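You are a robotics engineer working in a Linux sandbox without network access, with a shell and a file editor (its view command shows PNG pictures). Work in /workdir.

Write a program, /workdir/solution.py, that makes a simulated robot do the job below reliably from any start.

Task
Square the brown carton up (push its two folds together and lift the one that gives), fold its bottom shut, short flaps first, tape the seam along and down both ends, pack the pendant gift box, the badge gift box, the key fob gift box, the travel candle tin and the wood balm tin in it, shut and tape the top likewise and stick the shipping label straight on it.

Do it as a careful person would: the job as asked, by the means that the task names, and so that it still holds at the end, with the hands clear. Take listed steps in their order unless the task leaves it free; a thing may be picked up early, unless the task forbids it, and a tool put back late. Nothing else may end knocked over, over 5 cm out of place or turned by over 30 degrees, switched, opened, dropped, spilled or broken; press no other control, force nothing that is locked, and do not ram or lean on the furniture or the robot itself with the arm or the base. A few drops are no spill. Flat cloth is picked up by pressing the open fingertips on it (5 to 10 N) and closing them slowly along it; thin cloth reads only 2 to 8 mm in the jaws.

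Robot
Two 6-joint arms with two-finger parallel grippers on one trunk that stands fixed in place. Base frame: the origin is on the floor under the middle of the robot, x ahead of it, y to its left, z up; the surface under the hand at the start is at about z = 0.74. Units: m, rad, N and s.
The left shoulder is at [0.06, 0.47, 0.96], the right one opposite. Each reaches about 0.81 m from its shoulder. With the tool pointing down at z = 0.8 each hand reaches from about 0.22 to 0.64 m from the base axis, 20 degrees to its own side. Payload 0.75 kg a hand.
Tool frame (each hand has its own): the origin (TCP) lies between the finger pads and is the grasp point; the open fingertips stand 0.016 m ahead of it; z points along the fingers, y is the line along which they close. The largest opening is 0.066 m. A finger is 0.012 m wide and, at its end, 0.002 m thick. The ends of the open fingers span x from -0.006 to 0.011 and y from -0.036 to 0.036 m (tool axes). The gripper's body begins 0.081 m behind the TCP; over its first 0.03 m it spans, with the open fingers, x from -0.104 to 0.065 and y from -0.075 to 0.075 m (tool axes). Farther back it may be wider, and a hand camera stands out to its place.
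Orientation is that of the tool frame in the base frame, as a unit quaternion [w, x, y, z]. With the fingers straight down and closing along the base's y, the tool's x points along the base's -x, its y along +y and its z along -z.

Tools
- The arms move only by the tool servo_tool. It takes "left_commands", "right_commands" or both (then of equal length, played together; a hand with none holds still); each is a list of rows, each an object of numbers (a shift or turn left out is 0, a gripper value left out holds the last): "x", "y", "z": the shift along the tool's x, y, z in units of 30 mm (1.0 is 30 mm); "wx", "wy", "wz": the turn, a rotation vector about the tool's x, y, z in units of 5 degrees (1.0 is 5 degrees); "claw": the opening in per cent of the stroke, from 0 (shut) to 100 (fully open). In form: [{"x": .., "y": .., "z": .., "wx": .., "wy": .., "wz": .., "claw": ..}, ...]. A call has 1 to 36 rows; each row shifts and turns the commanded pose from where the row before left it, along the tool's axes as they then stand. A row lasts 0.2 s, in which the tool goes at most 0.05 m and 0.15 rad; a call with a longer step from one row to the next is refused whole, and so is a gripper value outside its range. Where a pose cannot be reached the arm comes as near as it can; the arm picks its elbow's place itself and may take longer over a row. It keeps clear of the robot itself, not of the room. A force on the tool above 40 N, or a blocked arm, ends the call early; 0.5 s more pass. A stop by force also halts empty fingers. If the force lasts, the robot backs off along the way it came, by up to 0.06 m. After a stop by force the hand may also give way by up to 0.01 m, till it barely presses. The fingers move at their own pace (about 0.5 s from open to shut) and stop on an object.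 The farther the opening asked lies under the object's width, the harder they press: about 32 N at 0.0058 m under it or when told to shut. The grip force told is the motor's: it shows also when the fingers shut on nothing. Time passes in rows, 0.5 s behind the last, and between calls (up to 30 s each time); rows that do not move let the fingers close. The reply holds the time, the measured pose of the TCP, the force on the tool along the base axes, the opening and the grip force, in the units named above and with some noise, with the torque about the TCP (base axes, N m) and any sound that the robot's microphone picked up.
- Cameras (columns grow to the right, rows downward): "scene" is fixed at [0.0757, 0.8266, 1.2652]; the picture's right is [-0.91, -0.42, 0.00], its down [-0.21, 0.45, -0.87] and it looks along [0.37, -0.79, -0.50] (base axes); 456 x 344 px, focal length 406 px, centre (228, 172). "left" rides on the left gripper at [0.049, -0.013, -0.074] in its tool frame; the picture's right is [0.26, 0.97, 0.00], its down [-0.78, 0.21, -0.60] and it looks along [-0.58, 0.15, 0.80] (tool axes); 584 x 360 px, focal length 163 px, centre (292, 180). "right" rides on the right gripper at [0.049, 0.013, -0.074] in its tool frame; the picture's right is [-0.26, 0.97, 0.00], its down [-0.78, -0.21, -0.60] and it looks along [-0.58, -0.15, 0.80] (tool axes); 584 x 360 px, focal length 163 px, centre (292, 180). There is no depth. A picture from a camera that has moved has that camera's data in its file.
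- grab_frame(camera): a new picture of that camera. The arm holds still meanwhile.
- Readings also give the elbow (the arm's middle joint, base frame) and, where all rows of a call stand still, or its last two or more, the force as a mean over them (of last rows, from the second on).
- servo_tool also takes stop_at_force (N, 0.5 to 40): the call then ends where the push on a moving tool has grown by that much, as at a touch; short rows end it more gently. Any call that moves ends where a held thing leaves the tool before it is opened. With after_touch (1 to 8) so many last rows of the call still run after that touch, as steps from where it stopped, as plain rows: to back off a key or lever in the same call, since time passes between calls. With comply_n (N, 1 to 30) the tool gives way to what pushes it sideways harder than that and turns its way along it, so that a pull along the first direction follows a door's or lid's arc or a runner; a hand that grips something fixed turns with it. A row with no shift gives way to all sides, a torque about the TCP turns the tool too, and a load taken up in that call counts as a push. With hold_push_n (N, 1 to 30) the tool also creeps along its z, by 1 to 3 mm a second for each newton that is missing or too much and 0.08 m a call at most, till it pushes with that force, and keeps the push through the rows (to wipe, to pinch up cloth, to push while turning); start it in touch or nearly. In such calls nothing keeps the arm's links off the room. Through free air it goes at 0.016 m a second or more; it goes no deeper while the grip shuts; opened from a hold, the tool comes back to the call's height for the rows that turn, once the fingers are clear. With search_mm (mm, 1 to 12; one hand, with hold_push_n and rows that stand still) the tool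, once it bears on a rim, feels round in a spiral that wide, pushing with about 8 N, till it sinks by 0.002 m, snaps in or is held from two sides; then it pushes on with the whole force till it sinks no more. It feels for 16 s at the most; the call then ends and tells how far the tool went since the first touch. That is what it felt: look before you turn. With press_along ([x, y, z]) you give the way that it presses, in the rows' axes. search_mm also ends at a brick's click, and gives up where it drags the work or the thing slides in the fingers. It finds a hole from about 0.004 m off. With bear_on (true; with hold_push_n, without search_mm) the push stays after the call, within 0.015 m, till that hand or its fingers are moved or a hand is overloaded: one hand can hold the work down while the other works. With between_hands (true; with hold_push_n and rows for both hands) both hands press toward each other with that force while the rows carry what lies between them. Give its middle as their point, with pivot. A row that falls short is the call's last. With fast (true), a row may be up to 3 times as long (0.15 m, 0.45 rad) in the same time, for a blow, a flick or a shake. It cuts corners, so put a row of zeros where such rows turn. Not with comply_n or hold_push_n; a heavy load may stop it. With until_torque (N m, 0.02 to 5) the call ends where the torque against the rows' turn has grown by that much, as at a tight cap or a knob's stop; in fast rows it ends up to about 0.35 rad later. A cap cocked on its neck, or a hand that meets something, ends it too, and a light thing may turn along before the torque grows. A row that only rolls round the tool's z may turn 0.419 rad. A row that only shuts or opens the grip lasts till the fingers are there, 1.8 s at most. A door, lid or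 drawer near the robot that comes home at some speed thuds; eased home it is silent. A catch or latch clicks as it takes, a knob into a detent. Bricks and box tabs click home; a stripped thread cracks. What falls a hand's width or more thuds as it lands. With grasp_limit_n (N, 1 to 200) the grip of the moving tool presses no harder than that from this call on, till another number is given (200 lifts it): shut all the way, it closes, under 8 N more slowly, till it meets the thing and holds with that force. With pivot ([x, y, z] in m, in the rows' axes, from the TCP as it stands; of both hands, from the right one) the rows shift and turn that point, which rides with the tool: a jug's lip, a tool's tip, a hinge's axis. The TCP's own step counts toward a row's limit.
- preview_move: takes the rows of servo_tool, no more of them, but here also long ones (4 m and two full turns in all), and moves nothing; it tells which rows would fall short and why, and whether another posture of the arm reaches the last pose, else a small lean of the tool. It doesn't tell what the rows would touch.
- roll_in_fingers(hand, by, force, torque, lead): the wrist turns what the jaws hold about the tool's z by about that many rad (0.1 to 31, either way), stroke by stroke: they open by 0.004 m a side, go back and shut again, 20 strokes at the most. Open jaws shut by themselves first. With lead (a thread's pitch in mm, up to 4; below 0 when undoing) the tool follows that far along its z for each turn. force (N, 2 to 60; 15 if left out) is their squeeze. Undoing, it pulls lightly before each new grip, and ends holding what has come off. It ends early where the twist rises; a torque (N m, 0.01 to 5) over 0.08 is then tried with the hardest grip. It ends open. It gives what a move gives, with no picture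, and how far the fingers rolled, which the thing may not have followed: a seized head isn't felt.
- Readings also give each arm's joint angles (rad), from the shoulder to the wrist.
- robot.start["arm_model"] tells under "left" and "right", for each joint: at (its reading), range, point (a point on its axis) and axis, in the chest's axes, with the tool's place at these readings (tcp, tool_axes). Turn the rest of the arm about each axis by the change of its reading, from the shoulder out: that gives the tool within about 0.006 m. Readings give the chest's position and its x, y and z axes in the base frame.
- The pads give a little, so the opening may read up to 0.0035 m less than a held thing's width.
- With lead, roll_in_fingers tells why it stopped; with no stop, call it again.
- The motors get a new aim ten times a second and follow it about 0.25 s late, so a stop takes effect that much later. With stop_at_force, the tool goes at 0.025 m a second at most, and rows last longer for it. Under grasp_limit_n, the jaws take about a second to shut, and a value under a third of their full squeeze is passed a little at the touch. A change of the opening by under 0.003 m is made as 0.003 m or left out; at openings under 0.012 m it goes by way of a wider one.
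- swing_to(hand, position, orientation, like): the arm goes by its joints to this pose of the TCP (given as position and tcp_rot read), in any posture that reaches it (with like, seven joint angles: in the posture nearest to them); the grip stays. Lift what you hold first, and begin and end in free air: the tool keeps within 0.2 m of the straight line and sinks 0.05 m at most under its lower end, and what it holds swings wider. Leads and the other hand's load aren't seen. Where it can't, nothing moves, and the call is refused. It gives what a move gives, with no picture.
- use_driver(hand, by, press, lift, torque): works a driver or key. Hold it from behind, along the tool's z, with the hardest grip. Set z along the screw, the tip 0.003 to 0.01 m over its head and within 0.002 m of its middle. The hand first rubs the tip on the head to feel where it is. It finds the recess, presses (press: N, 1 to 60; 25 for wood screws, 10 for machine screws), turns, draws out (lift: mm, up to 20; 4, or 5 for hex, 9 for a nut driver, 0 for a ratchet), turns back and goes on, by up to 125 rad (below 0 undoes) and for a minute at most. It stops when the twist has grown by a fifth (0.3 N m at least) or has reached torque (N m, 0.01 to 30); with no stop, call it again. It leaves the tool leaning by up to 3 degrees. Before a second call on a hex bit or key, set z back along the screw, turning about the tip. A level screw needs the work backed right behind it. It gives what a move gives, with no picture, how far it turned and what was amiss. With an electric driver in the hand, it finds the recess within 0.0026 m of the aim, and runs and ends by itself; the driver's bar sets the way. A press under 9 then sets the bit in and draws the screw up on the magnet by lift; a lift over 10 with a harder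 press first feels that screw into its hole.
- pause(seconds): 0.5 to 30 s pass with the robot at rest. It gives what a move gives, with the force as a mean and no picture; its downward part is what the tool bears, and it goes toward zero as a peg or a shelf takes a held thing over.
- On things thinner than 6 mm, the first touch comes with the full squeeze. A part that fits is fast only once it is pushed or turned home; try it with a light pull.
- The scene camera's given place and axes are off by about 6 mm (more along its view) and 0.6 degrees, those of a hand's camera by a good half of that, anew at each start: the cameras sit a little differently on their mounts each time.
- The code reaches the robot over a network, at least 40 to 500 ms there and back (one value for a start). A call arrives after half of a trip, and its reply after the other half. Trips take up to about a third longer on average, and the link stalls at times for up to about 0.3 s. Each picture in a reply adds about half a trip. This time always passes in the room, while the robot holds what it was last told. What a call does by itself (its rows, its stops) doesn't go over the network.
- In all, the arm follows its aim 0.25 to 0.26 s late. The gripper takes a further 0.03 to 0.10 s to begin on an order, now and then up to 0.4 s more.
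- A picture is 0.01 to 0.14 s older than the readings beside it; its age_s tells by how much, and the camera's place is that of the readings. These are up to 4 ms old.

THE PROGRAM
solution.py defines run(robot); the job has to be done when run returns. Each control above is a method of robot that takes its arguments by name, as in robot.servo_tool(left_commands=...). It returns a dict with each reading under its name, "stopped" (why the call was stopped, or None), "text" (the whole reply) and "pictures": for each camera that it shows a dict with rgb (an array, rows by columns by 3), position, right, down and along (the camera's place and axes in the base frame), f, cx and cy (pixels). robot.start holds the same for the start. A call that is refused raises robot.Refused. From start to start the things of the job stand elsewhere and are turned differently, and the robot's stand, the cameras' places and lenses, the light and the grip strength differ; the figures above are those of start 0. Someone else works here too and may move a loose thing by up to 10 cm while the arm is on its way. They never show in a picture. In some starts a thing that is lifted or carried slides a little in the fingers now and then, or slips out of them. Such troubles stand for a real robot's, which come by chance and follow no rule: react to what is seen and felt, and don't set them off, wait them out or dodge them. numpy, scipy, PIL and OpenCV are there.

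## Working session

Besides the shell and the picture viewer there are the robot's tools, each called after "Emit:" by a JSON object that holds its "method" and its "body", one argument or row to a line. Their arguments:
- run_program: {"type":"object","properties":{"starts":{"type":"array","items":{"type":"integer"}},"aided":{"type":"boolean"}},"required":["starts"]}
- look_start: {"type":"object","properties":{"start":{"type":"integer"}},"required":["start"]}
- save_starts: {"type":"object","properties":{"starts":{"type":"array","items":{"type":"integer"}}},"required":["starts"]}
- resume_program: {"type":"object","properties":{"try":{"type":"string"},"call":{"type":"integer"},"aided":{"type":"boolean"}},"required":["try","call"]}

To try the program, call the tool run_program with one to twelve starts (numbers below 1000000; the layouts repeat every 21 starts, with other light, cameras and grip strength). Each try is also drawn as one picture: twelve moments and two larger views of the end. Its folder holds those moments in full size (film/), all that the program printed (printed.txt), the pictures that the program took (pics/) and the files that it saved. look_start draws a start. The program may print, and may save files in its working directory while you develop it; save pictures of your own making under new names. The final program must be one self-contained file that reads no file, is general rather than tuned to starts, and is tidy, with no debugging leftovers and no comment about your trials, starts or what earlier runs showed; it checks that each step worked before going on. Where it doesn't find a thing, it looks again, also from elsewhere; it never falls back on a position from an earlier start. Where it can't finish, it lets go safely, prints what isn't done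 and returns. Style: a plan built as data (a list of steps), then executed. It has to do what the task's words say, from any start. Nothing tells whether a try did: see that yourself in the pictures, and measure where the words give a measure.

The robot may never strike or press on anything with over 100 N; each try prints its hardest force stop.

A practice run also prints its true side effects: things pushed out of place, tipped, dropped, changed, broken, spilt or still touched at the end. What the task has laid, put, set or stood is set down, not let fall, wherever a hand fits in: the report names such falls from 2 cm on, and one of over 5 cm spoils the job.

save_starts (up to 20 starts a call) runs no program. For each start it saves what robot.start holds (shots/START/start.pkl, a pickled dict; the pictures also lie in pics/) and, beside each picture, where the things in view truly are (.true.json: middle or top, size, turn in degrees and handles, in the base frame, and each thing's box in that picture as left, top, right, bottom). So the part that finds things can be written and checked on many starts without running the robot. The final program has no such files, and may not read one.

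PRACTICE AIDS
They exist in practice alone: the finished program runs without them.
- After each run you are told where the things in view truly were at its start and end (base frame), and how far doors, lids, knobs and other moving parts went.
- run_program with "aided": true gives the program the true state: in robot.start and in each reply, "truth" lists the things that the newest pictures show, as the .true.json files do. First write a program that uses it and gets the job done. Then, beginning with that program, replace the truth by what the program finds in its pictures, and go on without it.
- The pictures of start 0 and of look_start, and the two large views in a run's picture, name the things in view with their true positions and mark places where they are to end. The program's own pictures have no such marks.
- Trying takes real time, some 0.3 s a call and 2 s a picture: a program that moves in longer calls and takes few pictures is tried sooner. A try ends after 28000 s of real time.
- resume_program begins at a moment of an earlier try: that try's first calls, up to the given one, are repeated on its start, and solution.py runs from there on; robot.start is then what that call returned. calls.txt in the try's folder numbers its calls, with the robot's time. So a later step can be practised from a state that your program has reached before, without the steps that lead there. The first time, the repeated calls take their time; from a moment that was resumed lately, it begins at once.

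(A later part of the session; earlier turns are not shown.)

```bash
cd /workdir; cat w/src/7_* w/src/8_*
```

```text
# ---------------------------------------------------------------- turning and folding

STANDING = TABLE + 0.051 + FLAP
SEATED = TABLE + 0.051 + BOARD / 2
ON_ITS_SIDE = TABLE + WIDTH / 2 + BOARD
SHORT_RIM, LONG_RIM = 0.0475, 0.051
TOP, END = LONG_RIM + BOARD / 2, (LENGTH + BOARD) / 2


def level(x, y, z, yaw=0):
    return shift(x, y, z) @ turn(Z, yaw)


def slew(job, end):
    """Bring the shut carton to another place on the table."""
    for _ in range(3):
        drag(job, job.carton.deck(), end, 0.092, TOP, 5)
        watch(job)
        track(job)
        distance, angle = apart(job.carton.deck(), end)
        if distance < 0.015 and angle < 0.1:
            return
    raise Trouble("the carton does not follow the fingers")


def roll(job, first, last, grip, end, top):
    """Take the carton between both hands by its end walls, and set it down at `end` with its top facing `top`.

    The hands roll from `first` to `last`: at 0 their cameras face the robot, at 90 upward.
    Their fingertips are apart across the carton's width, which keeps it square, and nearly
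    at right angles to the walls, where they hold best.
    """
    rig, before, start = job.rig, job.carton, job.carton.deck()

    def done():
        return along(job.carton.pose, Z) @ top > 0.7

    def hands(frame, t, play=0, squeeze=0):
        angle = first + t * (last - first)
        tilt = 9 * sin(angle)
        return both(lambda s: tip(vec(grip[0], s * (END + play), grip[1]),
                                  pointing(vec(sin(tilt), -s * cos(tilt), 0), -X), -s * squeeze * Y)
                    .moved(frame @ turn(Y, angle)))

    def aloft(frame):
        return shift(0, 0, 0.905 - frame[2, 3]) @ frame

    if done():
        return
    rig.travel(hands(shift(0.11 * Z) @ start, 0, 0.035), claw=100)
    rig.move(hands(shift(0.03 * Z) @ start, 0, 0.018), hands(start, 0, 0.014))
    rig.settle(*HANDS)
    rig.move(hands(start, 0), hands(start, 0, 0, 10), step=0.004)
    try:
        rig.move(*[hands(blend(aloft(start), aloft(end), t), t, 0, 10) for t in np.linspace(0, 1, 13)], step=0.015)
    except Blocked:
        rig.move(hands(aloft(start), 0, 0, 10), hands(start, 0, 0, 10), step=0.01)
        raise
    rig.move(hands(shift(0.012 * Z) @ end, 1, 0, 10), step=0.012)
    rig.move(hands(shift(-0.002 * Z) @ end, 1, 0, 10), step=0.004)
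    rig.move(*[hands(end, 1, 0, squeeze) for squeeze in (8, 6, 4, 2, 0)], hands(end, 1, 0.014), step=0.002)
    rig.move(hands(shift(0.02 * Z) @ end, 1, 0.025), hands(shift(0.11 * Z) @ end, 1, 0.045))
    job.carton = replace(before, pose=end @ turn(Y, last - first) @ inv(start) @ before.pose, squared=88)
    watch(job)
    track(job, guesses=[job.carton, before], squared=4)
    if not done():
        raise Trouble("the carton has slipped from the hands")


def fold_short_flaps(job, to):
    """Push both short flaps in and crease them in the jaws, so that they stay in.

    While the hands hold the end walls they take the carton to `to`.
    """
    rig, deck = job.rig, job.carton.deck()

    def pushing(angle, radius, tilt, gap=0.003):
        inward, height = radius * sin(angle) - gap * cos(angle), radius * cos(angle) + gap * sin(angle)
        return both(lambda s: tip(vec(0, s * (LENGTH / 2 - inward), SHORT_RIM + height), leaning(s, tilt)).moved(deck))

    def astride(inward, height, tilt, frame=deck):
        return both(lambda s: tip(vec(0, s * (LENGTH / 2 - inward), SHORT_RIM + height), leaning(s, tilt)).moved(frame))

    rig.travel(pushing(-20, 0.1, 45), claw=0)
    rig.move(pushing(-15, 0.06, 55))
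    rig.move(*[pushing(a, 0.055, 55 - 0.3 * a) for a in range(0, 91, 10)],
             *[pushing(a, 0.05, 28 - (a - 90) / 4) for a in range(100, 131, 10)], step=0.012)
    rig.move(*[pushing(a, 0.05, 22) for a in range(120, 50, -15)], astride(0.016, 0.045, 8))
    rig.move(astride(0.016, 0.03, 8), claw=85)
    rig.move(astride(0.016, -0.042, 8), step=0.01)
    rig.move(astride(0.008, -0.042, 5), claw=40)
    rig.move(astride(0.004, -0.042, 2), claw=10)
    print('   crease', [(round(rig.gap(h) * 1e3, 1), rig.reading[h + '_grip_force']) for h in HANDS], end='')
    rig.move(astride(0.005, -0.042, 6), claw=22)
    rig.move(*[astride(0.005, -0.042 + 0.012 * sin(180 * t) ** 0.5, 6, blend(deck, to, t)) for t in np.linspace(0.05, 0.95, 10)],
             astride(0.005, -0.042, 6, to), step=0.015)
    rig.move(astride(0.016, -0.035, 10, to), claw=85)
    rig.move(astride(0.016, 0.03, 22, to), step=0.015)
    rig.move({hand: tip(apply(rig.goal(hand).pose, TIP) + Z * 0.075, homeward(hand, rig.goal(hand).pose, 40)) for hand in HANDS})
    job.carton = replace(job.carton.folded(SHORT, 98), pose=to @ inv(deck) @ job.carton.pose)
    watch(job)
    track(job, squared=3)


def on_long_flap(side, angle, radius, gap):
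    """A point off the outer face of the far (1) or near (-1) long flap."""
    inward, height = radius * sin(angle) - gap * cos(angle), radius * cos(angle) + gap * sin(angle)
    return vec(side * (WIDTH / 2 + 0.001 - inward), 0, LONG_RIM + height)


def fold_long_flaps(job):
    """Push both long flaps in at once; they spring back half way."""
    rig, deck, start = job.rig, job.carton.deck(), min(job.carton.long_flaps().max(), 10)
    ways = {1: tilted(DOWN, 52, 50), -1: tilted(DOWN, 210, 42)}

    def pushing(angle, force=0, out=0):
        radius, slope = np.interp(angle, (-45, 0, 35, 90), (0.068, 0.064, 0.063, 0.056)) + out, max(angle, 0)
        return both(lambda s: tip(on_long_flap(s, angle, radius, 0.004), ways[s],
                                  -force * vec(s * cos(slope), 0, sin(slope))).moved(deck))

    def bending(angle):
        return pushing(angle, min(0.55 * (angle - start + 2), np.interp(angle, (25, 65, 90), (7, 4, 5))))

    rig.travel(pushing(start / 2 - 12, out=0.075), pushing(start - 14, out=0.035), claw=0)
    rig.move(pushing(start - 10))
    rig.settle(*HANDS)
    rig.move(*map(bending, np.linspace(start - 2, 35, 8)), step=0.008)
    rig.move(*map(bending, (50, 65, 80, 90)), pushing(90, 10), step=0.008)
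    rig.move(pushing(80), pushing(60), pushing(40, out=0.007), pushing(25, out=0.037), step=0.012)
    job.carton = job.carton.folded(LONG, 49)
    watch(job)
    track(job, squared=2, flaps=(8, 0))
    if job.carton.long_flaps().min() < 35:
        raise Trouble("a long flap still stands up")


def spread_long_flaps(job):
    """Bend both long flaps out, to make room for a hand in the carton."""
    rig, deck = job.rig, job.carton.deck()
    ways = {1: tilted(turn(Z, 90) @ DOWN, 124, 36), -1: tilted(turn(Z, -90) @ DOWN, 289, 33)}

    def pushing(angle, radius, force=0):
        return both(lambda s: tip(on_long_flap(s, angle, radius, -0.004), ways[s],
                                  force * vec(s * cos(angle), 0, sin(angle)), PAD * vec(1, -1, 1)).moved(deck))

    rig.travel(pushing(6, 0.11), claw=100)
    rig.move(pushing(10, 0.06))
    rig.settle(*HANDS)
    rig.move(*[pushing(angle, 0.06, force) for angle, force in ((0, 0), (-8, 4), (-20, 6), (-35, 6), (-50, 6), (-65, 5), (-80, 5))], step=0.008)
    rig.move(*[pushing(angle, 0.06) for angle in (-65, -45, -25)], pushing(-10, 0.11), step=0.012)
    job.carton = job.carton.folded(LONG, -40)
    watch(job)
    track(job, flaps=(12, 0))
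    if job.carton.long_flaps().max() > -22:
        raise Trouble("a long flap still stands up")


# ---------------------------------------------------------------- taping

GRIP = shift(0.05, 0, -0.005) @ axes(X, -Y, -Z) @ turn(Y, 35)
GUN_HULL = np.vstack([drum(*ROLLER[:2], ROLLER_RADIUS, (-0.029, 0.025))[0], TAPE_ROLL.corners,
                      block((0.06, 0.2), (-0.02, 0.03), (-0.029,))])


def gun_goal(job, gun, push=0 * Z):
    """The right hand's goal that puts the gun at this pose."""
    return Goal(gun @ inv(job.gun_in_tool), np.array(push, float), apply(job.gun_in_tool, ROLLER))


def reared(lying, t, lift=0):
    """The gun on its way from lying flat (t = 0) to standing on its roller (t = 1).

    It swings to the right of the forearm's line meanwhile, to keep the wrist from passing through straight.
    """
    swing = np.clip(heading(place(lying) - SHOULDER["right"]) - 33 - heading(lying[:3, 0]), -50, -10)
    gun = lying @ turn_about(HUB, Z, swing * t) @ shift(ROLLER) @ turn(Y, 45 * t) @ turn(X, 55 * t ** 3) @ shift(-ROLLER)
    return shift(0, 0, TABLE + lift - apply(gun, GUN_HULL)[:, 2].min()) @ gun


def see_gun(job):
    """Bring the gun's pose in the hand up to date."""
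    rig, known = job.rig, job.gun_in_tool
    result = fit_world([rig.look("right")], [HANDLE_AND_HUB], lambda x: rig.tool("right") @ nudge(x) @ known,
                       (0.003, 0.002, 0.003, 0.02, 0.08, 0.08), reaches=(40, 30, 20, 12, 6, 4, 4))
    if result.hits < 40:
        raise Trouble("the tape gun is not in the hand as it should be")
    job.gun_in_tool = nudge(result.x) @ known


def take_gun(job):
    """Grip the handle and rear the gun up on its roller, since it would twist out if lifted flat."""
    rig, arm = job.rig, job.rig.arms["right"]
    lying = approach(job, "right", GUN, lambda pose: Goal(shift(0.09 * Z) @ pose @ GRIP))
    if job.gun_home is None or apart(lying, job.gun_home)[0] > 0.03:
        job.gun_home = lying
    rig.move({"right": Goal(shift(0.03 * Z) @ lying @ GRIP)}, claw=62)
    rig.settle("right")
    rig.move({"right": Goal(lying @ GRIP)}, step=0.01)
    rig.settle("right")
    rig.grip("right", 0)
    if not 0.015 < rig.gap("right") < 0.026:
        raise Trouble("the hand has missed the tape gun")
    job.gun_in_tool, job.put_back["right"] = inv(rig.tool("right")) @ lying, put_gun_back
    see_gun(job)
    arm.weight, arm.weight_at = GUN_WEIGHT / 2, apply(job.gun_in_tool, GUN_BALANCE)
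    rig.move(*[{"right": gun_goal(job, reared(lying, t, 0.002 * t))} for t in np.linspace(0.1, 1, 10)], swivel=0.05)
    arm.weight = GUN_WEIGHT
    rig.move({"right": gun_goal(job, reared(lying, 1, 0.05))})
    see_gun(job)


def put_gun_back(job):
    rig, arm, lying = job.rig, job.rig.arms["right"], job.gun_home
    rig.move({"right": gun_goal(job, reared(lying, 1, 0.05))}, step=0.025)
    see_gun(job)
    rig.move({"right": gun_goal(job, reared(lying, 1, 0.002))}, step=0.012)
    arm.weight = GUN_WEIGHT / 2
    rig.move(*[{"right": gun_goal(job, reared(lying, t, 0.002 * t))} for t in np.linspace(0.9, 0.1, 9)], swivel=0.05)
    see_gun(job)
    rig.move({"right": gun_goal(job, lying)}, swivel=0.05)
    arm.weight = 0
    job.put_back.clear()
    rig.grip("right", 70)
    rig.nudge(right=vec(-0.01, 0, 0.09))


@dataclass(frozen=True)
class Spot:
    """A point of the tape's way, in the carton's level frame, and how far the gun leans ahead there.

    `facing` is 0 on the first end wall, 90 on top and 180 on the last.
    """
    along_seam: float
    height: float
    facing: float
    lean: float

    def point(self):
        return vec(0, self.along_seam, self.height)

    def normal(self):
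        return vec(0, -cos(self.facing), sin(self.facing))


FIRST_WALL = [Spot(-END, TOP - depth, 0, lean) for depth, lean in ((0.044, -56), (0.025, -62), (0.007, -64))]
FIRST_EDGE = [Spot(-END, TOP, facing, lean) for facing, lean in ((0, -62), (30, -42), (60, -21), (90, 0))]
SEAM = [Spot(s, TOP, 90, max(0, 100 * s)) for s in np.linspace(-0.1, 0.1, 11)]
LAST_EDGE = [Spot(END, TOP, facing, lean) for facing, lean in ((90, 10), (120, 27), (150, 44), (180, 60))]
LAST_WALL = [Spot(END, TOP - depth, 180, 60) for depth in (0.005, 0.025, 0.044)]


def rolling(job, spot, force=0, clear=0):
    """The stage with the roller pressed on a spot, or held clear of it.

    A gun that has cocked in the jaws is left so, and only its roller is brought to the spot.
    """
    deck, roller = job.carton.deck(), spot.point() + spot.normal() * (ROLLER_RADIUS + 0.001 + clear)
    cocked = spin(-Z * np.arcsin(job.gun_in_tool[1, 0]))
    gun = deck @ shift(roller) @ turn(X, -spot.lean) @ axes(-Z, -Y, -X) @ cocked @ shift(-ROLLER)
    return {"right": gun_goal(job, gun, along(deck, -force * spot.normal()))}


def dab(job, spot):
    """Press the roller on a spot till the tape is heard to run, and no harder."""
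    rig = job.rig
    rig.move(rolling(job, spot, clear=0.008), step=0.01, swivel=0.06)
    see_gun(job)
    rig.move(rolling(job, spot, clear=0.008))
    rig.settle("right")
    rig.heard("rip")
    gap = rig.gap("right")
    for force in range(1, 10):
        rig.move(rolling(job, spot, force), step=0.004)
        if rig.heard("rip"):
            break
        if abs(rig.gap("right") - gap) > 0.0002:
            gap = rig.gap("right")
            see_gun(job); print("c", end="")
    print(f"f{force}", end=" ")
    rig.move(rolling(job, spot), rolling(job, spot, clear=0.008), step=0.008)


def stroke(job, spots):
    """Roll the tape on along the top."""
    rig = job.rig
    rig.move(rolling(job, spots[0], clear=0.008), step=0.015)
    see_gun(job)
    rig.move(rolling(job, spots[0], clear=0.008))
    rig.settle("right")
    rig.move(rolling(job, spots[0]), rolling(job, spots[0], 6), step=0.004)
    rig.move(*[rolling(job, spot, 6) for spot in spots[1:]], step=0.007)
    rig.move(rolling(job, spots[-1]), rolling(job, spots[-1], clear=0.008), step=0.008)


def hold_seam(job):
    """Press both long flaps down, one with each finger of the left hand."""
    rig, deck = job.rig, job.carton.deck()

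    def holding(height, force=0):
        way = pointing(vec(0, -sin(36), -cos(36)), Y)
        return {"left": tip(vec(0, 0.07, TOP + height), way, -Z * force).moved(deck)}

    rig.travel(holding(0.1), claw=90)
    rig.move(holding(0.06))
    rig.settle("left")
    rig.move(holding(0.04, 4), holding(0.002, 12), holding(0.002, 22), step=0.008)
    print('   seam', (rig.miss("left") * 1e3).round(), end='')
    if abs(rig.miss("left")[2]) > 0.012:
        raise Trouble("the long flaps do not lie flat")


def hold_flap(job):
    """Move the left hand out of the gun's way, to press on the far flap alone."""
    rig, deck = job.rig, job.carton.deck()

    def holding(height, force=0):
        way = pointing(tilted(DOWN, 50, 48)[:3, 2], -X)
        return {"left": tip(vec(0.058, 0.02, TOP + height), way, -Z * force).moved(deck)}

    rig.nudge(left=along(deck, vec(0, 0, 0.001)))
    rig.nudge(left=along(deck, vec(0.01, 0.03, 0.05)))
    rig.travel(holding(0.05), claw=0)
    rig.move(holding(0.002), holding(0.002, 18), step=0.012)


def cut(job):
    """Tip the gun back, so that the tape lies over the blade, and draw it away till the tape parts."""
    rig, spot = job.rig, Spot(END, TOP - 0.05, 180, 35)
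    rig.heard("snap")
    rig.move(rolling(job, spot, clear=0.025), step=0.01, swivel=0.05)
    for height in (0.05, 0.08, 0.11):
        rig.move(rolling(job, replace(spot, height=TOP + height), clear=0.025), step=0.015)
        if rig.heard("snap"):
            return


def lay_strip(job):
    """Lay a strip up one end wall, along the seam and down the other."""
    rig, waiting = job.rig, Spot(-END - 0.06, TOP + 0.02, 90, 0)
    locate(job, GUN, ["right"])
    hold_seam(job)
    take_gun(job)
    rig.move(rolling(job, waiting), step=0.025)
    rig.move(rolling(job, FIRST_WALL[0], clear=0.025), step=0.025)
    for spot in FIRST_WALL:
        dab(job, spot)
    rig.move(*[rolling(job, spot, clear=0.01) for spot in FIRST_EDGE], swivel=0.035)
    stroke(job, SEAM[:6])
    hold_flap(job)
    stroke(job, SEAM[4:])
    rig.move(*[rolling(job, spot, clear=0.01) for spot in LAST_EDGE], swivel=0.06)
    for spot in LAST_WALL:
        dab(job, spot)
    cut(job)
    rig.nudge(left=Z * 0.001)
    rig.nudge(left=vec(0, 0.1, 0.06))
    rig.travel({"left": REST})
    rig.move(rolling(job, SEAM[5], clear=0.04), rolling(job, waiting), step=0.025)
    put_gun_back(job)
    rig.travel({"right": REST}, claw=100)


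def is_taped(job):
    """Look at the seam from both ends; tape shows as a change of colour from the card beside it."""
    watch(job)
    views = track(job, HANDS, [job.carton.folded(LONG, angle) for angle in (90, 49)], flaps=(5, 0))
    if job.carton.long_flaps().min() < 80:
        return False
    rig, deck = job.rig, job.carton.deck()
    rig.travel({"left": tip(vec(0, 0.16, 0.1), pointing(vec(0, -0.4, -1), -Z)).moved(deck),
                "right": tip(vec(0, -0.17, 0.1), pointing(vec(0.5, 0.5, -1), -Z)).moved(deck)})
    views += [rig.look(hand) for hand in HANDS]
    watch(job)

    def taped(spot, view):
        point = spot.point() - Z * 0.006 * (spot.facing != 90)
        if along(deck, spot.normal()) @ unit(place(view.pose) - apply(deck, point)) < 0.15:
            return False
        pixels = view.pixel(view.local(apply(deck, point + block((-0.045, -0.012, 0.012, 0.045), (0,), (0,)))))[None]
        colours = np.array([sample(image, pixels)[0] for image in (view.u, view.v, np.log(view.bright))])
        change = norm(colours[:, 1:3].mean(1) - colours[:, ::3].mean(1))
        return change > 0.15 and colours[2].min() > -1.2

    return all([any([taped(spot, view) for view in views]) for spot in FIRST_WALL + SEAM + LAST_WALL])


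def tape(job):
    lay_strip(job)
    if not is_taped(job):
        raise Trouble("the tape does not stick all the way")
```

```bash
cd /workdir; cat w/src/8a* w/src/8b* w/src/9_* ; cat w/dev.py; cat w/mk.py
```

```text
# ---------------------------------------------------------------- packing

FLOOR = -0.048
# The hand in the frame of a thing's foot. It leans toward its camera, and so fits into the carton.
PINCH = shift(0.013 * Z) @ DOWN @ turn(Y, -22) @ shift(-TIP[0], 0, -0.008)
HAND_HULL = np.vstack([block((-0.002, 0.008), (-0.033, 0.033), (0.016,)), block((-0.007, 0.014), (-0.04, 0.04), (0,)),
                       block((-0.01, 0.018), (-0.05, 0.05), (-0.02, -0.045)), block((-0.02, 0.02), (-0.078, 0.078), (-0.075,)),
                       block((0.062,), (-0.03, 0, 0.03), (-0.071, -0.091)), block((0.03,), (0,), (-0.12, -0.15))])


def best_pinch(job, hand, thing, pose):
    """The frame of the thing's foot, turned so that hand and arm have the most room."""
    others = [other.outline(job.places[other.name]) for other in THINGS
              if other is not thing and job.places.get(other.name) is not None]
    others = np.vstack(others + [CARTON.points(job.carton.corners())])

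    def room(foot):
        try:
            joints = [job.rig.arms[hand].solve(shift(0, 0, lift) @ foot @ PINCH, REST) for lift in (0, 0.08)]
        except Trouble:
            return -1
        gap = norm(apply(foot @ PINCH, HAND_HULL)[:, None] - others, axis=2).min()
        ease = min(min(q[4] / 0.4, (q[2] - 0.6) / 0.4, (2.9 - abs(q[5])) / 0.4) for q in joints)
        return min(gap / 0.025, ease, 1) - 0.03 * abs(joints[0][5])

    return max((pose @ shift(0, 0, -thing.height) @ turn(Z, yaw) for yaw in range(0, 360, thing.symmetry)), key=room)


def holds(rig, hand, thing):
    return abs(rig.gap(hand) - thing.width + 0.001) < 0.005


def set_back(job, hand, grip):
    job.rig.nudge(**{hand: Z * max(0, 0.96 - place(job.rig.goal(hand).pose)[2])})
    job.rig.travel({hand: Goal(shift(0.19 * Z) @ grip)})
    job.rig.move({hand: Goal(grip)}, step=0.012)


def pick(job, thing):
    """Take a thing from the table; returns the hand that has it."""
    rig = job.rig
    hand = "left" if locate(job, thing)[1, 3] > 0 else "right"
    pose = approach(job, hand, thing, lambda pose: Goal(shift(0.08 * Z) @ best_pinch(job, hand, thing, pose) @ PINCH))
    grip = best_pinch(job, hand, thing, pose) @ PINCH
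    rig.travel({hand: Goal(shift(0.045 * Z) @ grip)}, claw=min(100, (thing.width + 0.014) / 0.00066))
    rig.settle(hand)
    rig.move({hand: Goal(grip)}, step=0.01)
    rig.settle(hand)
    rig.grip(hand, 0, limit=10)
    if not holds(rig, hand, thing):
        raise Trouble(f"the hand has missed the {thing.name}")
    job.put_back[hand] = partial(set_back, hand=hand, grip=grip)
    rig.move({hand: Goal(shift(0.03 * Z) @ grip)}, step=0.008)
    rig.move({hand: Goal(shift(0.19 * Z) @ grip)})
    return hand


def pack(job, thing, berth):
    """Set a thing down with its foot at `berth` in the carton's level frame."""
    rig = job.rig
    hand, foot = pick(job, thing), job.carton.deck() @ berth
    goal = foot @ PINCH

    def at_height(z, lean=0):
        pose = shift(0, 0, z - goal[2, 3]) @ goal
        return {hand: Goal(turn_about(place(pose), X, -SIDE[hand] * lean) @ pose)}

    rig.travel(at_height(0.97, 25))
    if not holds(rig, hand, thing):
        raise Trouble(f"the {thing.name} has slipped from the hand")
    rig.move(at_height(0.885))
    rig.settle(hand)
    rig.move({hand: Goal(shift(0.012 * Z) @ goal)}, step=0.012)
    rig.settle(hand)
    rig.move({hand: Goal(shift(-0.002 * Z) @ goal)}, step=0.004)
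    rig.grip(hand, min(100, (thing.width + 0.01) / 0.00066))
    job.put_back.clear()
    job.places[thing.name] = None
    rig.move(at_height(0.885), step=0.012)
    packed = thing.shows(rig.look(hand), foot @ shift(0, 0, thing.height)); item(job, thing, hand)
    rig.move(at_height(0.97, 25))
    rig.travel({hand: REST}, claw=100)
    if not packed:
        raise Trouble(f"the {thing.name} is not in its place in the carton")


# ---------------------------------------------------------------- the label

NIP, NIP_TILT = vec(0, -0.041, 0), 25
# How far the fingertips are ahead of their place at the flat label, and above it, while it peels off or rolls on.
PEEL = [(0.001, 0.008), (0.002, 0.02), (0.007, 0.035), (0.013, 0.048), (0.019, 0.058), (0.019, 0.075)]
# The label as it hangs from the fingertips, in level axes.
DROOP = [(-0.0145, 0.007), (0.02, -0.009), (0.036, -0.02), (0.079, -0.057)]
HANGING = Shape("white", [(np.array([(x, y, z) for y, z in pair for x in (-LABEL_HALF[0], LABEL_HALF[0])]),
                           [(0, 1), (0, 2), (1, 3), (2, 3)]) for pair in zip(DROOP, DROOP[1:])], 0.004)


def nipping(label, ahead=0, above=0):
    """The stage with one left finger under the label's free end and the other on it."""
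    return {"left": tip(NIP + vec(0, ahead, above), pointing(vec(0, cos(NIP_TILT), -sin(NIP_TILT)), X)).moved(label)}


def pressing(label, x, y, above=0, force=0):
    """The stage with the right fingertips on a point of the label, or over it."""
    return {"right": tip(apply(label, vec(x, y, above)), tilted(label @ axes(-Y, -X, -Z), -90, 32), -Z * force)}


def slide_out(job, label):
    """Open the left hand a little and draw it from under the label."""
    job.rig.move(nipping(label, 0.003, 0.012), claw=20, grasp_limit_n=200)
    job.put_back.clear()
    job.rig.move(nipping(label, -0.035, 0.012), step=0.003)
    job.rig.move(nipping(label, -0.06, 0.15))


def return_label(job, label):
    job.rig.nudge(left=Z * 0.08)
    job.rig.travel(nipping(label, 0, 0.14))
    job.rig.move(*[nipping(label, *point) for point in reversed(PEEL)], step=0.005)
    slide_out(job, label)


def take_label(job):
    """Take the label by the end that stands out from the feeder, and peel it off."""
    rig = job.rig
    label = approach(job, "left", LABEL,
                     lambda pose: tip(apply(pose, vec(0, -0.05, 0.08)), homeward("left", shift(place(pose)) @ DOWN, 30)))
    rig.travel({"left": REST})
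    rig.swing("left", rig.arms["left"].solve(nipping(label, -0.03, 0.13)["left"].pose, -vec(*REST)))
    rig.move(nipping(label, -0.04, 0.06))
    share, label = LABEL.match(rig.look("left"), label); print("   feeder %.2f" % share, end="")
    if share < 0.6:
        raise Trouble("the label is not where it is expected")
    rig.move(nipping(label, -0.035), claw=45)
    rig.settle("left")
    rig.move(nipping(label), nipping(label, 0.001, 0.005), step=0.008)
    rig.settle("left")
    rig.grip("left", 0, limit=15)
    job.put_back["left"] = partial(return_label, label=label)
    rig.move(*[nipping(label, *point) for point in PEEL], step=0.005)
    rig.move(nipping(label, 0, 0.14))


def aim_label(job, label):
    """Bring the hanging label over its place; returns the frame that the fingers have to go by for that."""
    rig, aim, hover = job.rig, label, label @ shift(NIP + vec(0, *PEEL[-1]))
    rig.travel(nipping(label, 0, 0.14))
    rig.travel(pressing(label, 0, 0.1, 0.07), claw=100)
    for _ in range(4):
        rig.move(nipping(aim, *PEEL[-1]))
        rig.settle("left")
        result = fit_world([rig.look("right")], [HANGING], lambda x: shift(x[3] * Z) @ slide(hover, x), (0.012, 0.012, 8, 0.004))
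        print("   hanging", result.x * vec(1e3, 1e3, 1, 1e3), "%.2f" % result.share)
        if result.share < 0.55:
            raise Trouble("the label is not in the hand")
        if norm(result.x[:2]) < 0.003 and abs(result.x[2]) < 1:
            break
        aim = hover @ inv(slide(hover, result.x)) @ aim
    return aim


def see_label(job, expected):
    """Where the label lies on the carton."""
    job.rig.move(pressing(expected, 0, 0.07, 0.08), claw=100)
    result = fit_world([job.rig.look("right")], [PAPER], lambda x: slide(expected, x), (0.012, 0.012, 6))
    print("   lying", result.x * vec(1e3, 1e3, 1), "%.2f" % result.share)
    if result.share < 0.6:
        raise Trouble("the label does not lie flat on the carton")
    return slide(expected, result.x)


def press(job, label, points):
    job.rig.move(pressing(label, *points[0], 0.02), claw=0)
    job.rig.move(*[pressing(label, *point, above, force) for point in points
                   for above, force in ((0.005, 0), (0, 0), (0, 8), (0, 8), (0, 0), (0.005, 0))], step=0.012)


def lay_label(job, berth):
    """Roll the label on from its far end, and hold it down while the finger under it slides out."""
    rig = job.rig
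    take_label(job)
    track(job, ("right", "scene"))
    label = job.carton.deck() @ berth
    aim = aim_label(job, label)
    rig.move(*[nipping(aim, *point) for point in reversed(PEEL)], step=0.004)
    press(job, label, [(0, 0.045), (0, 0.025)])
    rig.move(pressing(label, 0, 0.005, 0.005), pressing(label, 0, 0.005), pressing(label, 0, 0.005, 0, 8), step=0.008)
    slide_out(job, aim)
    rig.move(pressing(label, 0, 0.005), pressing(label, 0, 0.005, 0.02), step=0.008)
    rig.swing("left", vec(*REST))


def press_label(job, berth):
    """Press the label down all over, from the middle outward."""
    label = see_label(job, job.carton.deck() @ berth)
    columns = zip((0.0095, -0.0095, -0.0285, 0.0285), (1, -1, 1, -1))
    press(job, label, [(x, way * y) for x, way in columns for y in np.linspace(0.0475, -0.0475, 6)])
    job.rig.move(pressing(label, 0, 0, 0.08))
    watch(job)
    track(job)
    on_top = inv(job.carton.deck()) @ see_label(job, job.carton.deck() @ berth); lab(job, "right")
    job.rig.travel(dict.fromkeys(HANDS, REST))
    if abs(wrap(heading(on_top[:3, 0]), 180)) > 5 or (abs(apply(on_top, PAPER.corners)) > (0.082, END, 1)).any():
        raise Trouble("the label does not lie straight on the top")


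# ---------------------------------------------------------------- the plan

LABEL_PLACE = level(0.031, 0, TOP, 180)
PLAN = [
    ("look round and calibrate the arms", survey),
    ("square the carton up", square_up),
    ("stand it bottom up", roll, 0, 90, (-0.035, 0.028), level(0.39, 0, STANDING), -Z),
    ("fold the bottom's short flaps", fold_short_flaps, level(0.425, -0.075, STANDING, 46)),
    ("fold the bottom's long flaps", fold_long_flaps),
    ("tape the bottom", tape),
    ("turn the carton straight", slew, level(0.41, 0, STANDING)),
    ("lay it on its side", roll, 90, 0, (-0.035, 0.028), level(0.345, 0.02, ON_ITS_SIDE), X),
    ("stand it on its bottom", roll, 9, -81, (0.026, 0.034), level(0.36, 0.045, SEATED), Z),
    ("open the top wide", spread_long_flaps),
    ("pack the pendant gift box", pack, PENDANT, level(0.036, 0, FLOOR)),
    ("pack the badge gift box", pack, BADGE, level(-0.036, 0, FLOOR, 180)),
    ("pack the key fob gift box", pack, KEY_FOB, level(-0.028, 0, FLOOR + 2 * BADGE.height, 180)),
    ("pack the travel candle tin", pack, CANDLE, level(0.04, 0, FLOOR + 2 * PENDANT.height)),
    ("pack the wood balm tin", pack, BALM, level(-0.019, 0.004, FLOOR + 2 * (BADGE.height + KEY_FOB.height), 90)),
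    ("fold the top's short flaps", fold_short_flaps, level(0.425, -0.075, SEATED, 46)),
    ("fold the top's long flaps", fold_long_flaps),
    ("tape the top", tape),
    ("lay the label on", lay_label, LABEL_PLACE),
    ("press the label down", press_label, LABEL_PLACE),
]


def withdraw(job, hand):
    """Open a hand where it is, lift it clear of the work and bring it to rest."""
    rig = job.rig
    rig.arms[hand].weight = 0
    rig.swing(hand, rig.joints(hand))
    rig.grip(hand, 100)
    with suppress(Trouble):
        rig.nudge(**{hand: along(rig.goal(hand).pose, -0.015 * Z)})
        while rig.goal(hand).pose[2, 3] < 1:
            rig.nudge(**{hand: 0.04 * Z})
    rig.swing(hand, vec(*REST))


def let_go(job):
    """Put back what the hands hold, and bring them clear; a hand that holds nothing goes first."""
    put_back = dict(job.put_back)
    for hand in sorted(HANDS, key=lambda hand: hand in put_back):
        with suppress(Trouble, job.rig.robot.Refused):
            if hand in put_back:
                put_back[hand](job)
        with suppress(Trouble, job.rig.robot.Refused):
            withdraw(job, hand)
    job.put_back.clear()


def carry_out(job, name, action, *arguments):
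    """Try a step up to three times; tells whether it worked."""
    for attempt in range(3):
        try:
            if attempt and job.carton is not None and job.carton.squared > 30:
                watch(job)
                track(job, squared=3, flaps=(8, 0))
            action(job, *arguments)
            return True
        except (Trouble, job.rig.robot.Refused) as why:
            print(f"Could not {name}: {why}."); failed(job, why)
            let_go(job)
    return False


def run(robot):
    job = Job(robot)
    for number, step in enumerate(PLAN):
        if not carry_out(job, *step):
            print("Not done:", "; ".join(name for name, *_ in PLAN[number:]))
            return
    print("The carton is packed, taped and labelled.")

# ======== development tail
import pickle, base64, zlib, traceback
np.set_printoptions(suppress=True,linewidth=200,precision=1)
class Spy:
    def __init__(s,r,n=0): s.r=r;s.n=n;s.start=r.start;s.Refused=r.Refused;s.T={};s.seen=[];s.log=[]
    def __getattr__(s,k):
        def f(**a):
            s.n+=1
            o=getattr(s.r,k)(**a)
            for l in o['text'].splitlines():
                if l.startswith('heard') and HEAR: print('    #',s.n,l)
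                elif 'short' in l or 'meet' in l: print('    #',s.n,'TEXT',l[:200])
            if o.get('stopped'): print('    #',s.n,'STOP',o['stopped'][11:85])
            for t in o.get('truth') or ():
                p=s.T.get(t['name'])
                if p and 'carton' not in t['name'] and 'leaflet' not in t['name'] and t['centre'][2]<p['centre'][2]+.003>t['centre'][2]-.003>p['centre'][2]-.006 and (t['centre'][2]<.765 or 'feeder' in t['name']) and norm(np.subtract(p['centre'],t['centre']))>.006: print('    # MOVED',t['name'][:9],p['n'],I(p['centre']),p['yaw'],'->',s.n,I(t['centre']),t['yaw'])
            if o.get('truth'): s.seen=o['truth'];s.T.update({t['name']:dict(t,n=s.n) for t in o['truth']})
            return o
        return f
HEAR=False
_play=Rig.play
def play(self,tracks,claw=None,**o):
    _play(self,tracks,claw,**o)
    for h in tracks:
        a=self.arms[h];self.robot.log.append(dict(n=self.robot.n,h=h,q=a.q,got=self.joints(h),slack=a.slack,trim=a.trim.copy(),push=a.goal.push,w=a.weight,F=self.reading[h+'_wrist_force'],sent=inverse(h,a.sent,a.q)+a.offset))
Rig.play=play
_look=Rig.look
def look(self,c):
    v=_look(self,c);v.n=self.robot.n;VIEWS.append(dict(n=v.n,camera=c,pose=v.pose,white=v.white,focal=v.focal,centre=v.centre,truth=self.robot.seen,tool={h:self.tool(h) for h in HANDS},gap={h:self.gap(h) for h in HANDS},rgb=v.rgb));return v
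Rig.look=look;VIEWS=[]
PARTS={'':(0,-.076,0),'back wall':(0,.076,0),'left wall':(.11,0,0),'right wall':(-.11,0,0)}
for e,s_ in(('bottom',-1),('top',1)): PARTS.update({f'front {e} flap':(0,-.076,s_*.051),f'back {e} flap':(0,.076,s_*.051),f'left {e} flap':(.11,0,s_*.047),f'right {e} flap':(-.11,0,s_*.047)})
def st(job,tag=''):
    r=job.rig;print('  ',r.robot.n,tag,*[f"{h[0]} miss {r.miss(h)*1e3} {np.degrees(rotvec(r.tool(h)@inv(r.goal(h).pose)))} F {np.array(r.reading[h+'_wrist_force'])} g{r.gap(h)*1e3:.0f}" for h in HANDS])
def truth(job,*cams,tag=''):
    r=job.rig;n0=r.robot.n
    for c in cams: r.look(c)
    T={k:t for k,t in r.robot.T.items() if t['n']>(n0 if cams else n0-4)};o=[];P=[];Q=[];wall=None
    for n,t in T.items():
        k=n[13:]
        if n.startswith('brown carton') and k in PARTS:
            P.append(PARTS[k]);Q.append(t['pivot'] if 'flap' in k else t['centre'])
            if 'flap' in k and abs(t['now'])>1.5: o.append(''.join(w[0] for w in k.split()[:2])+' %.0f'%t['now'])
            if 'wall' in k: wall=t['now'] if 'back' not in k else 180-t['now']
    s=''
    if wall is not None and wall>80 and wall<100 and len(P)>2:
        P,Q=np.array(P),np.array(Q);M=np.eye(4);M[:3,:3]=Rotation.align_vectors(Q-Q.mean(0),P-P.mean(0))[0].as_matrix();M[:3,3]=Q.mean(0)-M[:3,:3]@P.mean(0);job.true=M
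        s=f'c {I(place(M))} y{heading(M[:3,0])-90:.0f}'
        if job.carton: s+=f' e {I(place(inv(Carton(M,90).deck())@job.carton.deck()))} {wrap(heading(job.carton.pose[:3,0])-heading(M[:3,0])):.1f}'
    elif 'brown carton' in T:
        t=T['brown carton'];s=f"front {t['centre']} yaw {t['yaw']+90} tilt {t['tilt']}"
        if job.carton: s+=f" est {apply(job.carton.pose,vec(0,-.076,0))*1e3} {heading(job.carton.pose[:3,0])-90:.1f} {job.carton.squared:.0f}"
    print(' >>',r.robot.n,tag,s,'w',wall,*[a for a in o if not a.endswith((' 90',' 97',' 98'))])
def I(v): return ','.join('%.0f'%(a*1e3) for a in v)
def gun(job,*cams,tag=''):
    from scipy.optimize import least_squares
    r=job.rig
    for c in cams: r.look(c)
    t=r.robot.T.get('red tape gun')
    if not t or t['n']<r.robot.n-2: print('   no gun');return
    est=r.tool('right')@job.gun_in_tool;c,h=np.array(t['centre']),np.array(t['handles'][0])
    def res(w):
        G=spin(w)@attitude(est);return np.r_[(along(G,vec(.0938,.0169,0))-(c-h))*1000,np.degrees(np.arccos(np.clip(G[2,2],-1,1)))-t['tilt'],w*2]
    G=shift(h)@spin(least_squares(res,np.zeros(3)).x)@attitude(est);D=inv(Carton(job.true,90).deck() if hasattr(job,'true') else job.carton.deck());L=D@G
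    print('   G',r.robot.n,tag,'at',I(apply(L,ROLLER)-Z*TOP),'e-t',I(apply(D@est,ROLLER)-apply(L,ROLLER)),'t%.0f l%.0f y%.0f'%(np.degrees(np.arctan2(-L[1,0],-L[2,0])),np.degrees(np.arcsin(L[2,2])),np.degrees(np.arcsin(L[1,2]))),'miss',I(along(D,r.miss('right'))),'F',I(along(D,np.array(r.reading['right_wrist_force']))/1e3),'g%.1f'%(r.gap('right')*1e3))
    job.truegun=G
def item(job,thing,hand):
    t=job.rig.robot.T.get(thing.name)
    if not t or t['n']<job.rig.robot.n: print('     not seen');return
    c=np.array(t['centre']);tool=job.rig.tool(hand)
    print(' I',thing.name[:5],'t',t['tilt'],I(apply(inv(Carton(job.true,90).deck()),c)) if hasattr(job,'true') else '',end='')
def checkpoint(job,name):
    r=job.rig;spy=r.robot;r.robot=None;rd=r.reading;r.reading={k:v for k,v in rd.items() if k.startswith(HANDS)}
    d={k:v for k,v in vars(job).items()}
    pickle.dump((spy.n,pack(d)),open(f'state_{name}.pkl','wb'));r.robot=spy
def pack(o):
    if isinstance(o,dict): return {k:pack(v) for k,v in o.items()}
    if isinstance(o,(list,tuple)): return type(o)(pack(v) for v in o)
    if type(o).__name__ in globals() and hasattr(o,'__dict__') and not isinstance(o,type): return {'__c':type(o).__name__,**pack(vars(o))}
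    return o
def unpack(o):
    if isinstance(o,dict):
        d={k:unpack(v) for k,v in o.items() if k!='__c'}
        if '__c' not in o: return d
        x=object.__new__(globals()[o['__c']]);vars(x).update(d);return x
    if isinstance(o,(list,tuple)): return type(o)(unpack(v) for v in o)
    return o
def run(robot):
    if STATE:
        n,d=pickle.loads(zlib.decompress(base64.b64decode(STATE)));job=object.__new__(Job);vars(job).update(FRESH());vars(job).update(unpack(d));job.rig.robot=Spy(robot,n)
    else: job=Job(Spy(robot))
    try:
        for number,step in list(enumerate(PLAN))[FIRST:LAST+1]:
            if not carry_out(job,*step): print('GAVE UP');break
            print(f' [{number}]',end='');checkpoint(job,number+1)
            if AFTER and step[1] not in (pack,lay_label): truth(job)
        if 'extra' in globals(): extra(job)
    except Exception as e: print('FAILED at call',job.rig.robot.n,type(e).__name__,e,[f'{f.name}:{f.lineno}' for f in traceback.extract_tb(e.__traceback__)[1:]]);truth(job,'scene')
    pickle.dump(job.rig.robot.log,open('log.pkl','wb'));pickle.dump(VIEWS,open('views.pkl','wb'))
def failed(job,e):
    print('   FAILED at call',job.rig.robot.n,[f'{f.name}:{f.lineno}' for f in traceback.extract_tb(e.__traceback__)[1:]]);truth(job,'scene')
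def FRESH(): return dict(put_back={},places={},gun_in_tool=None,gun_home=None)
AFTER=True

def lab(job,*cams,tag=''):
    r=job.rig
    for c in cams: r.look(c)
    t,f=r.robot.T.get('shipping label'),r.robot.T.get('label feeder')
    print('   L',r.robot.n,tag,*([I(t['centre']),'yaw',t['yaw'],'tilt',t['tilt'],'size',I(t['size']),'z',I(t['foot_top_z'])] if t and t['n']>r.robot.n-len(cams) else ['unseen']),'feeder',*([I(f['centre']),f['yaw']] if f else []),'tip',I(apply(r.tool('left'),TIP)),'miss',I(r.miss('left')),'F',I(np.array(r.reading['left_wrist_force'])/1e3),'g%.1f'%(r.gap('left')*1e3))
"""mk.py LAST [run state first] < extra"""
import sys,glob,zlib,base64,pickle,os
src=''.join(open(f).read() for f in sorted(glob.glob('/workdir/w/src/*.py')))
if sys.argv[1]=='final': open('/workdir/solution.py','w').write(src);sys.exit()
last=int(sys.argv[1]);state='';first=0
if len(sys.argv)>2:
    d=glob.glob(f'/workdir/runs/{sys.argv[2]}*')[0];b=open(f'{d}/state_{sys.argv[3]}.pkl','rb').read();state=base64.b64encode(zlib.compress(b)).decode()
    first=int(sys.argv[4] if len(sys.argv)>4 else sys.argv[3]) if (len(sys.argv)>4 or sys.argv[3].isdigit()) else 99;print('resume',os.path.basename(d),'call',pickle.loads(b)[0])
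extra='' if sys.stdin.isatty() else sys.stdin.read()
s=src+open('/workdir/w/dev.py').read()+f'STATE={state!r};FIRST={first};LAST={last}\n'+extra
compile(s,'s','exec');open('/workdir/solution.py','w').write(s)
```

```bash
cd /workdir; python3 w/mk.py 19 </dev/null
```

```text
(no output)
```

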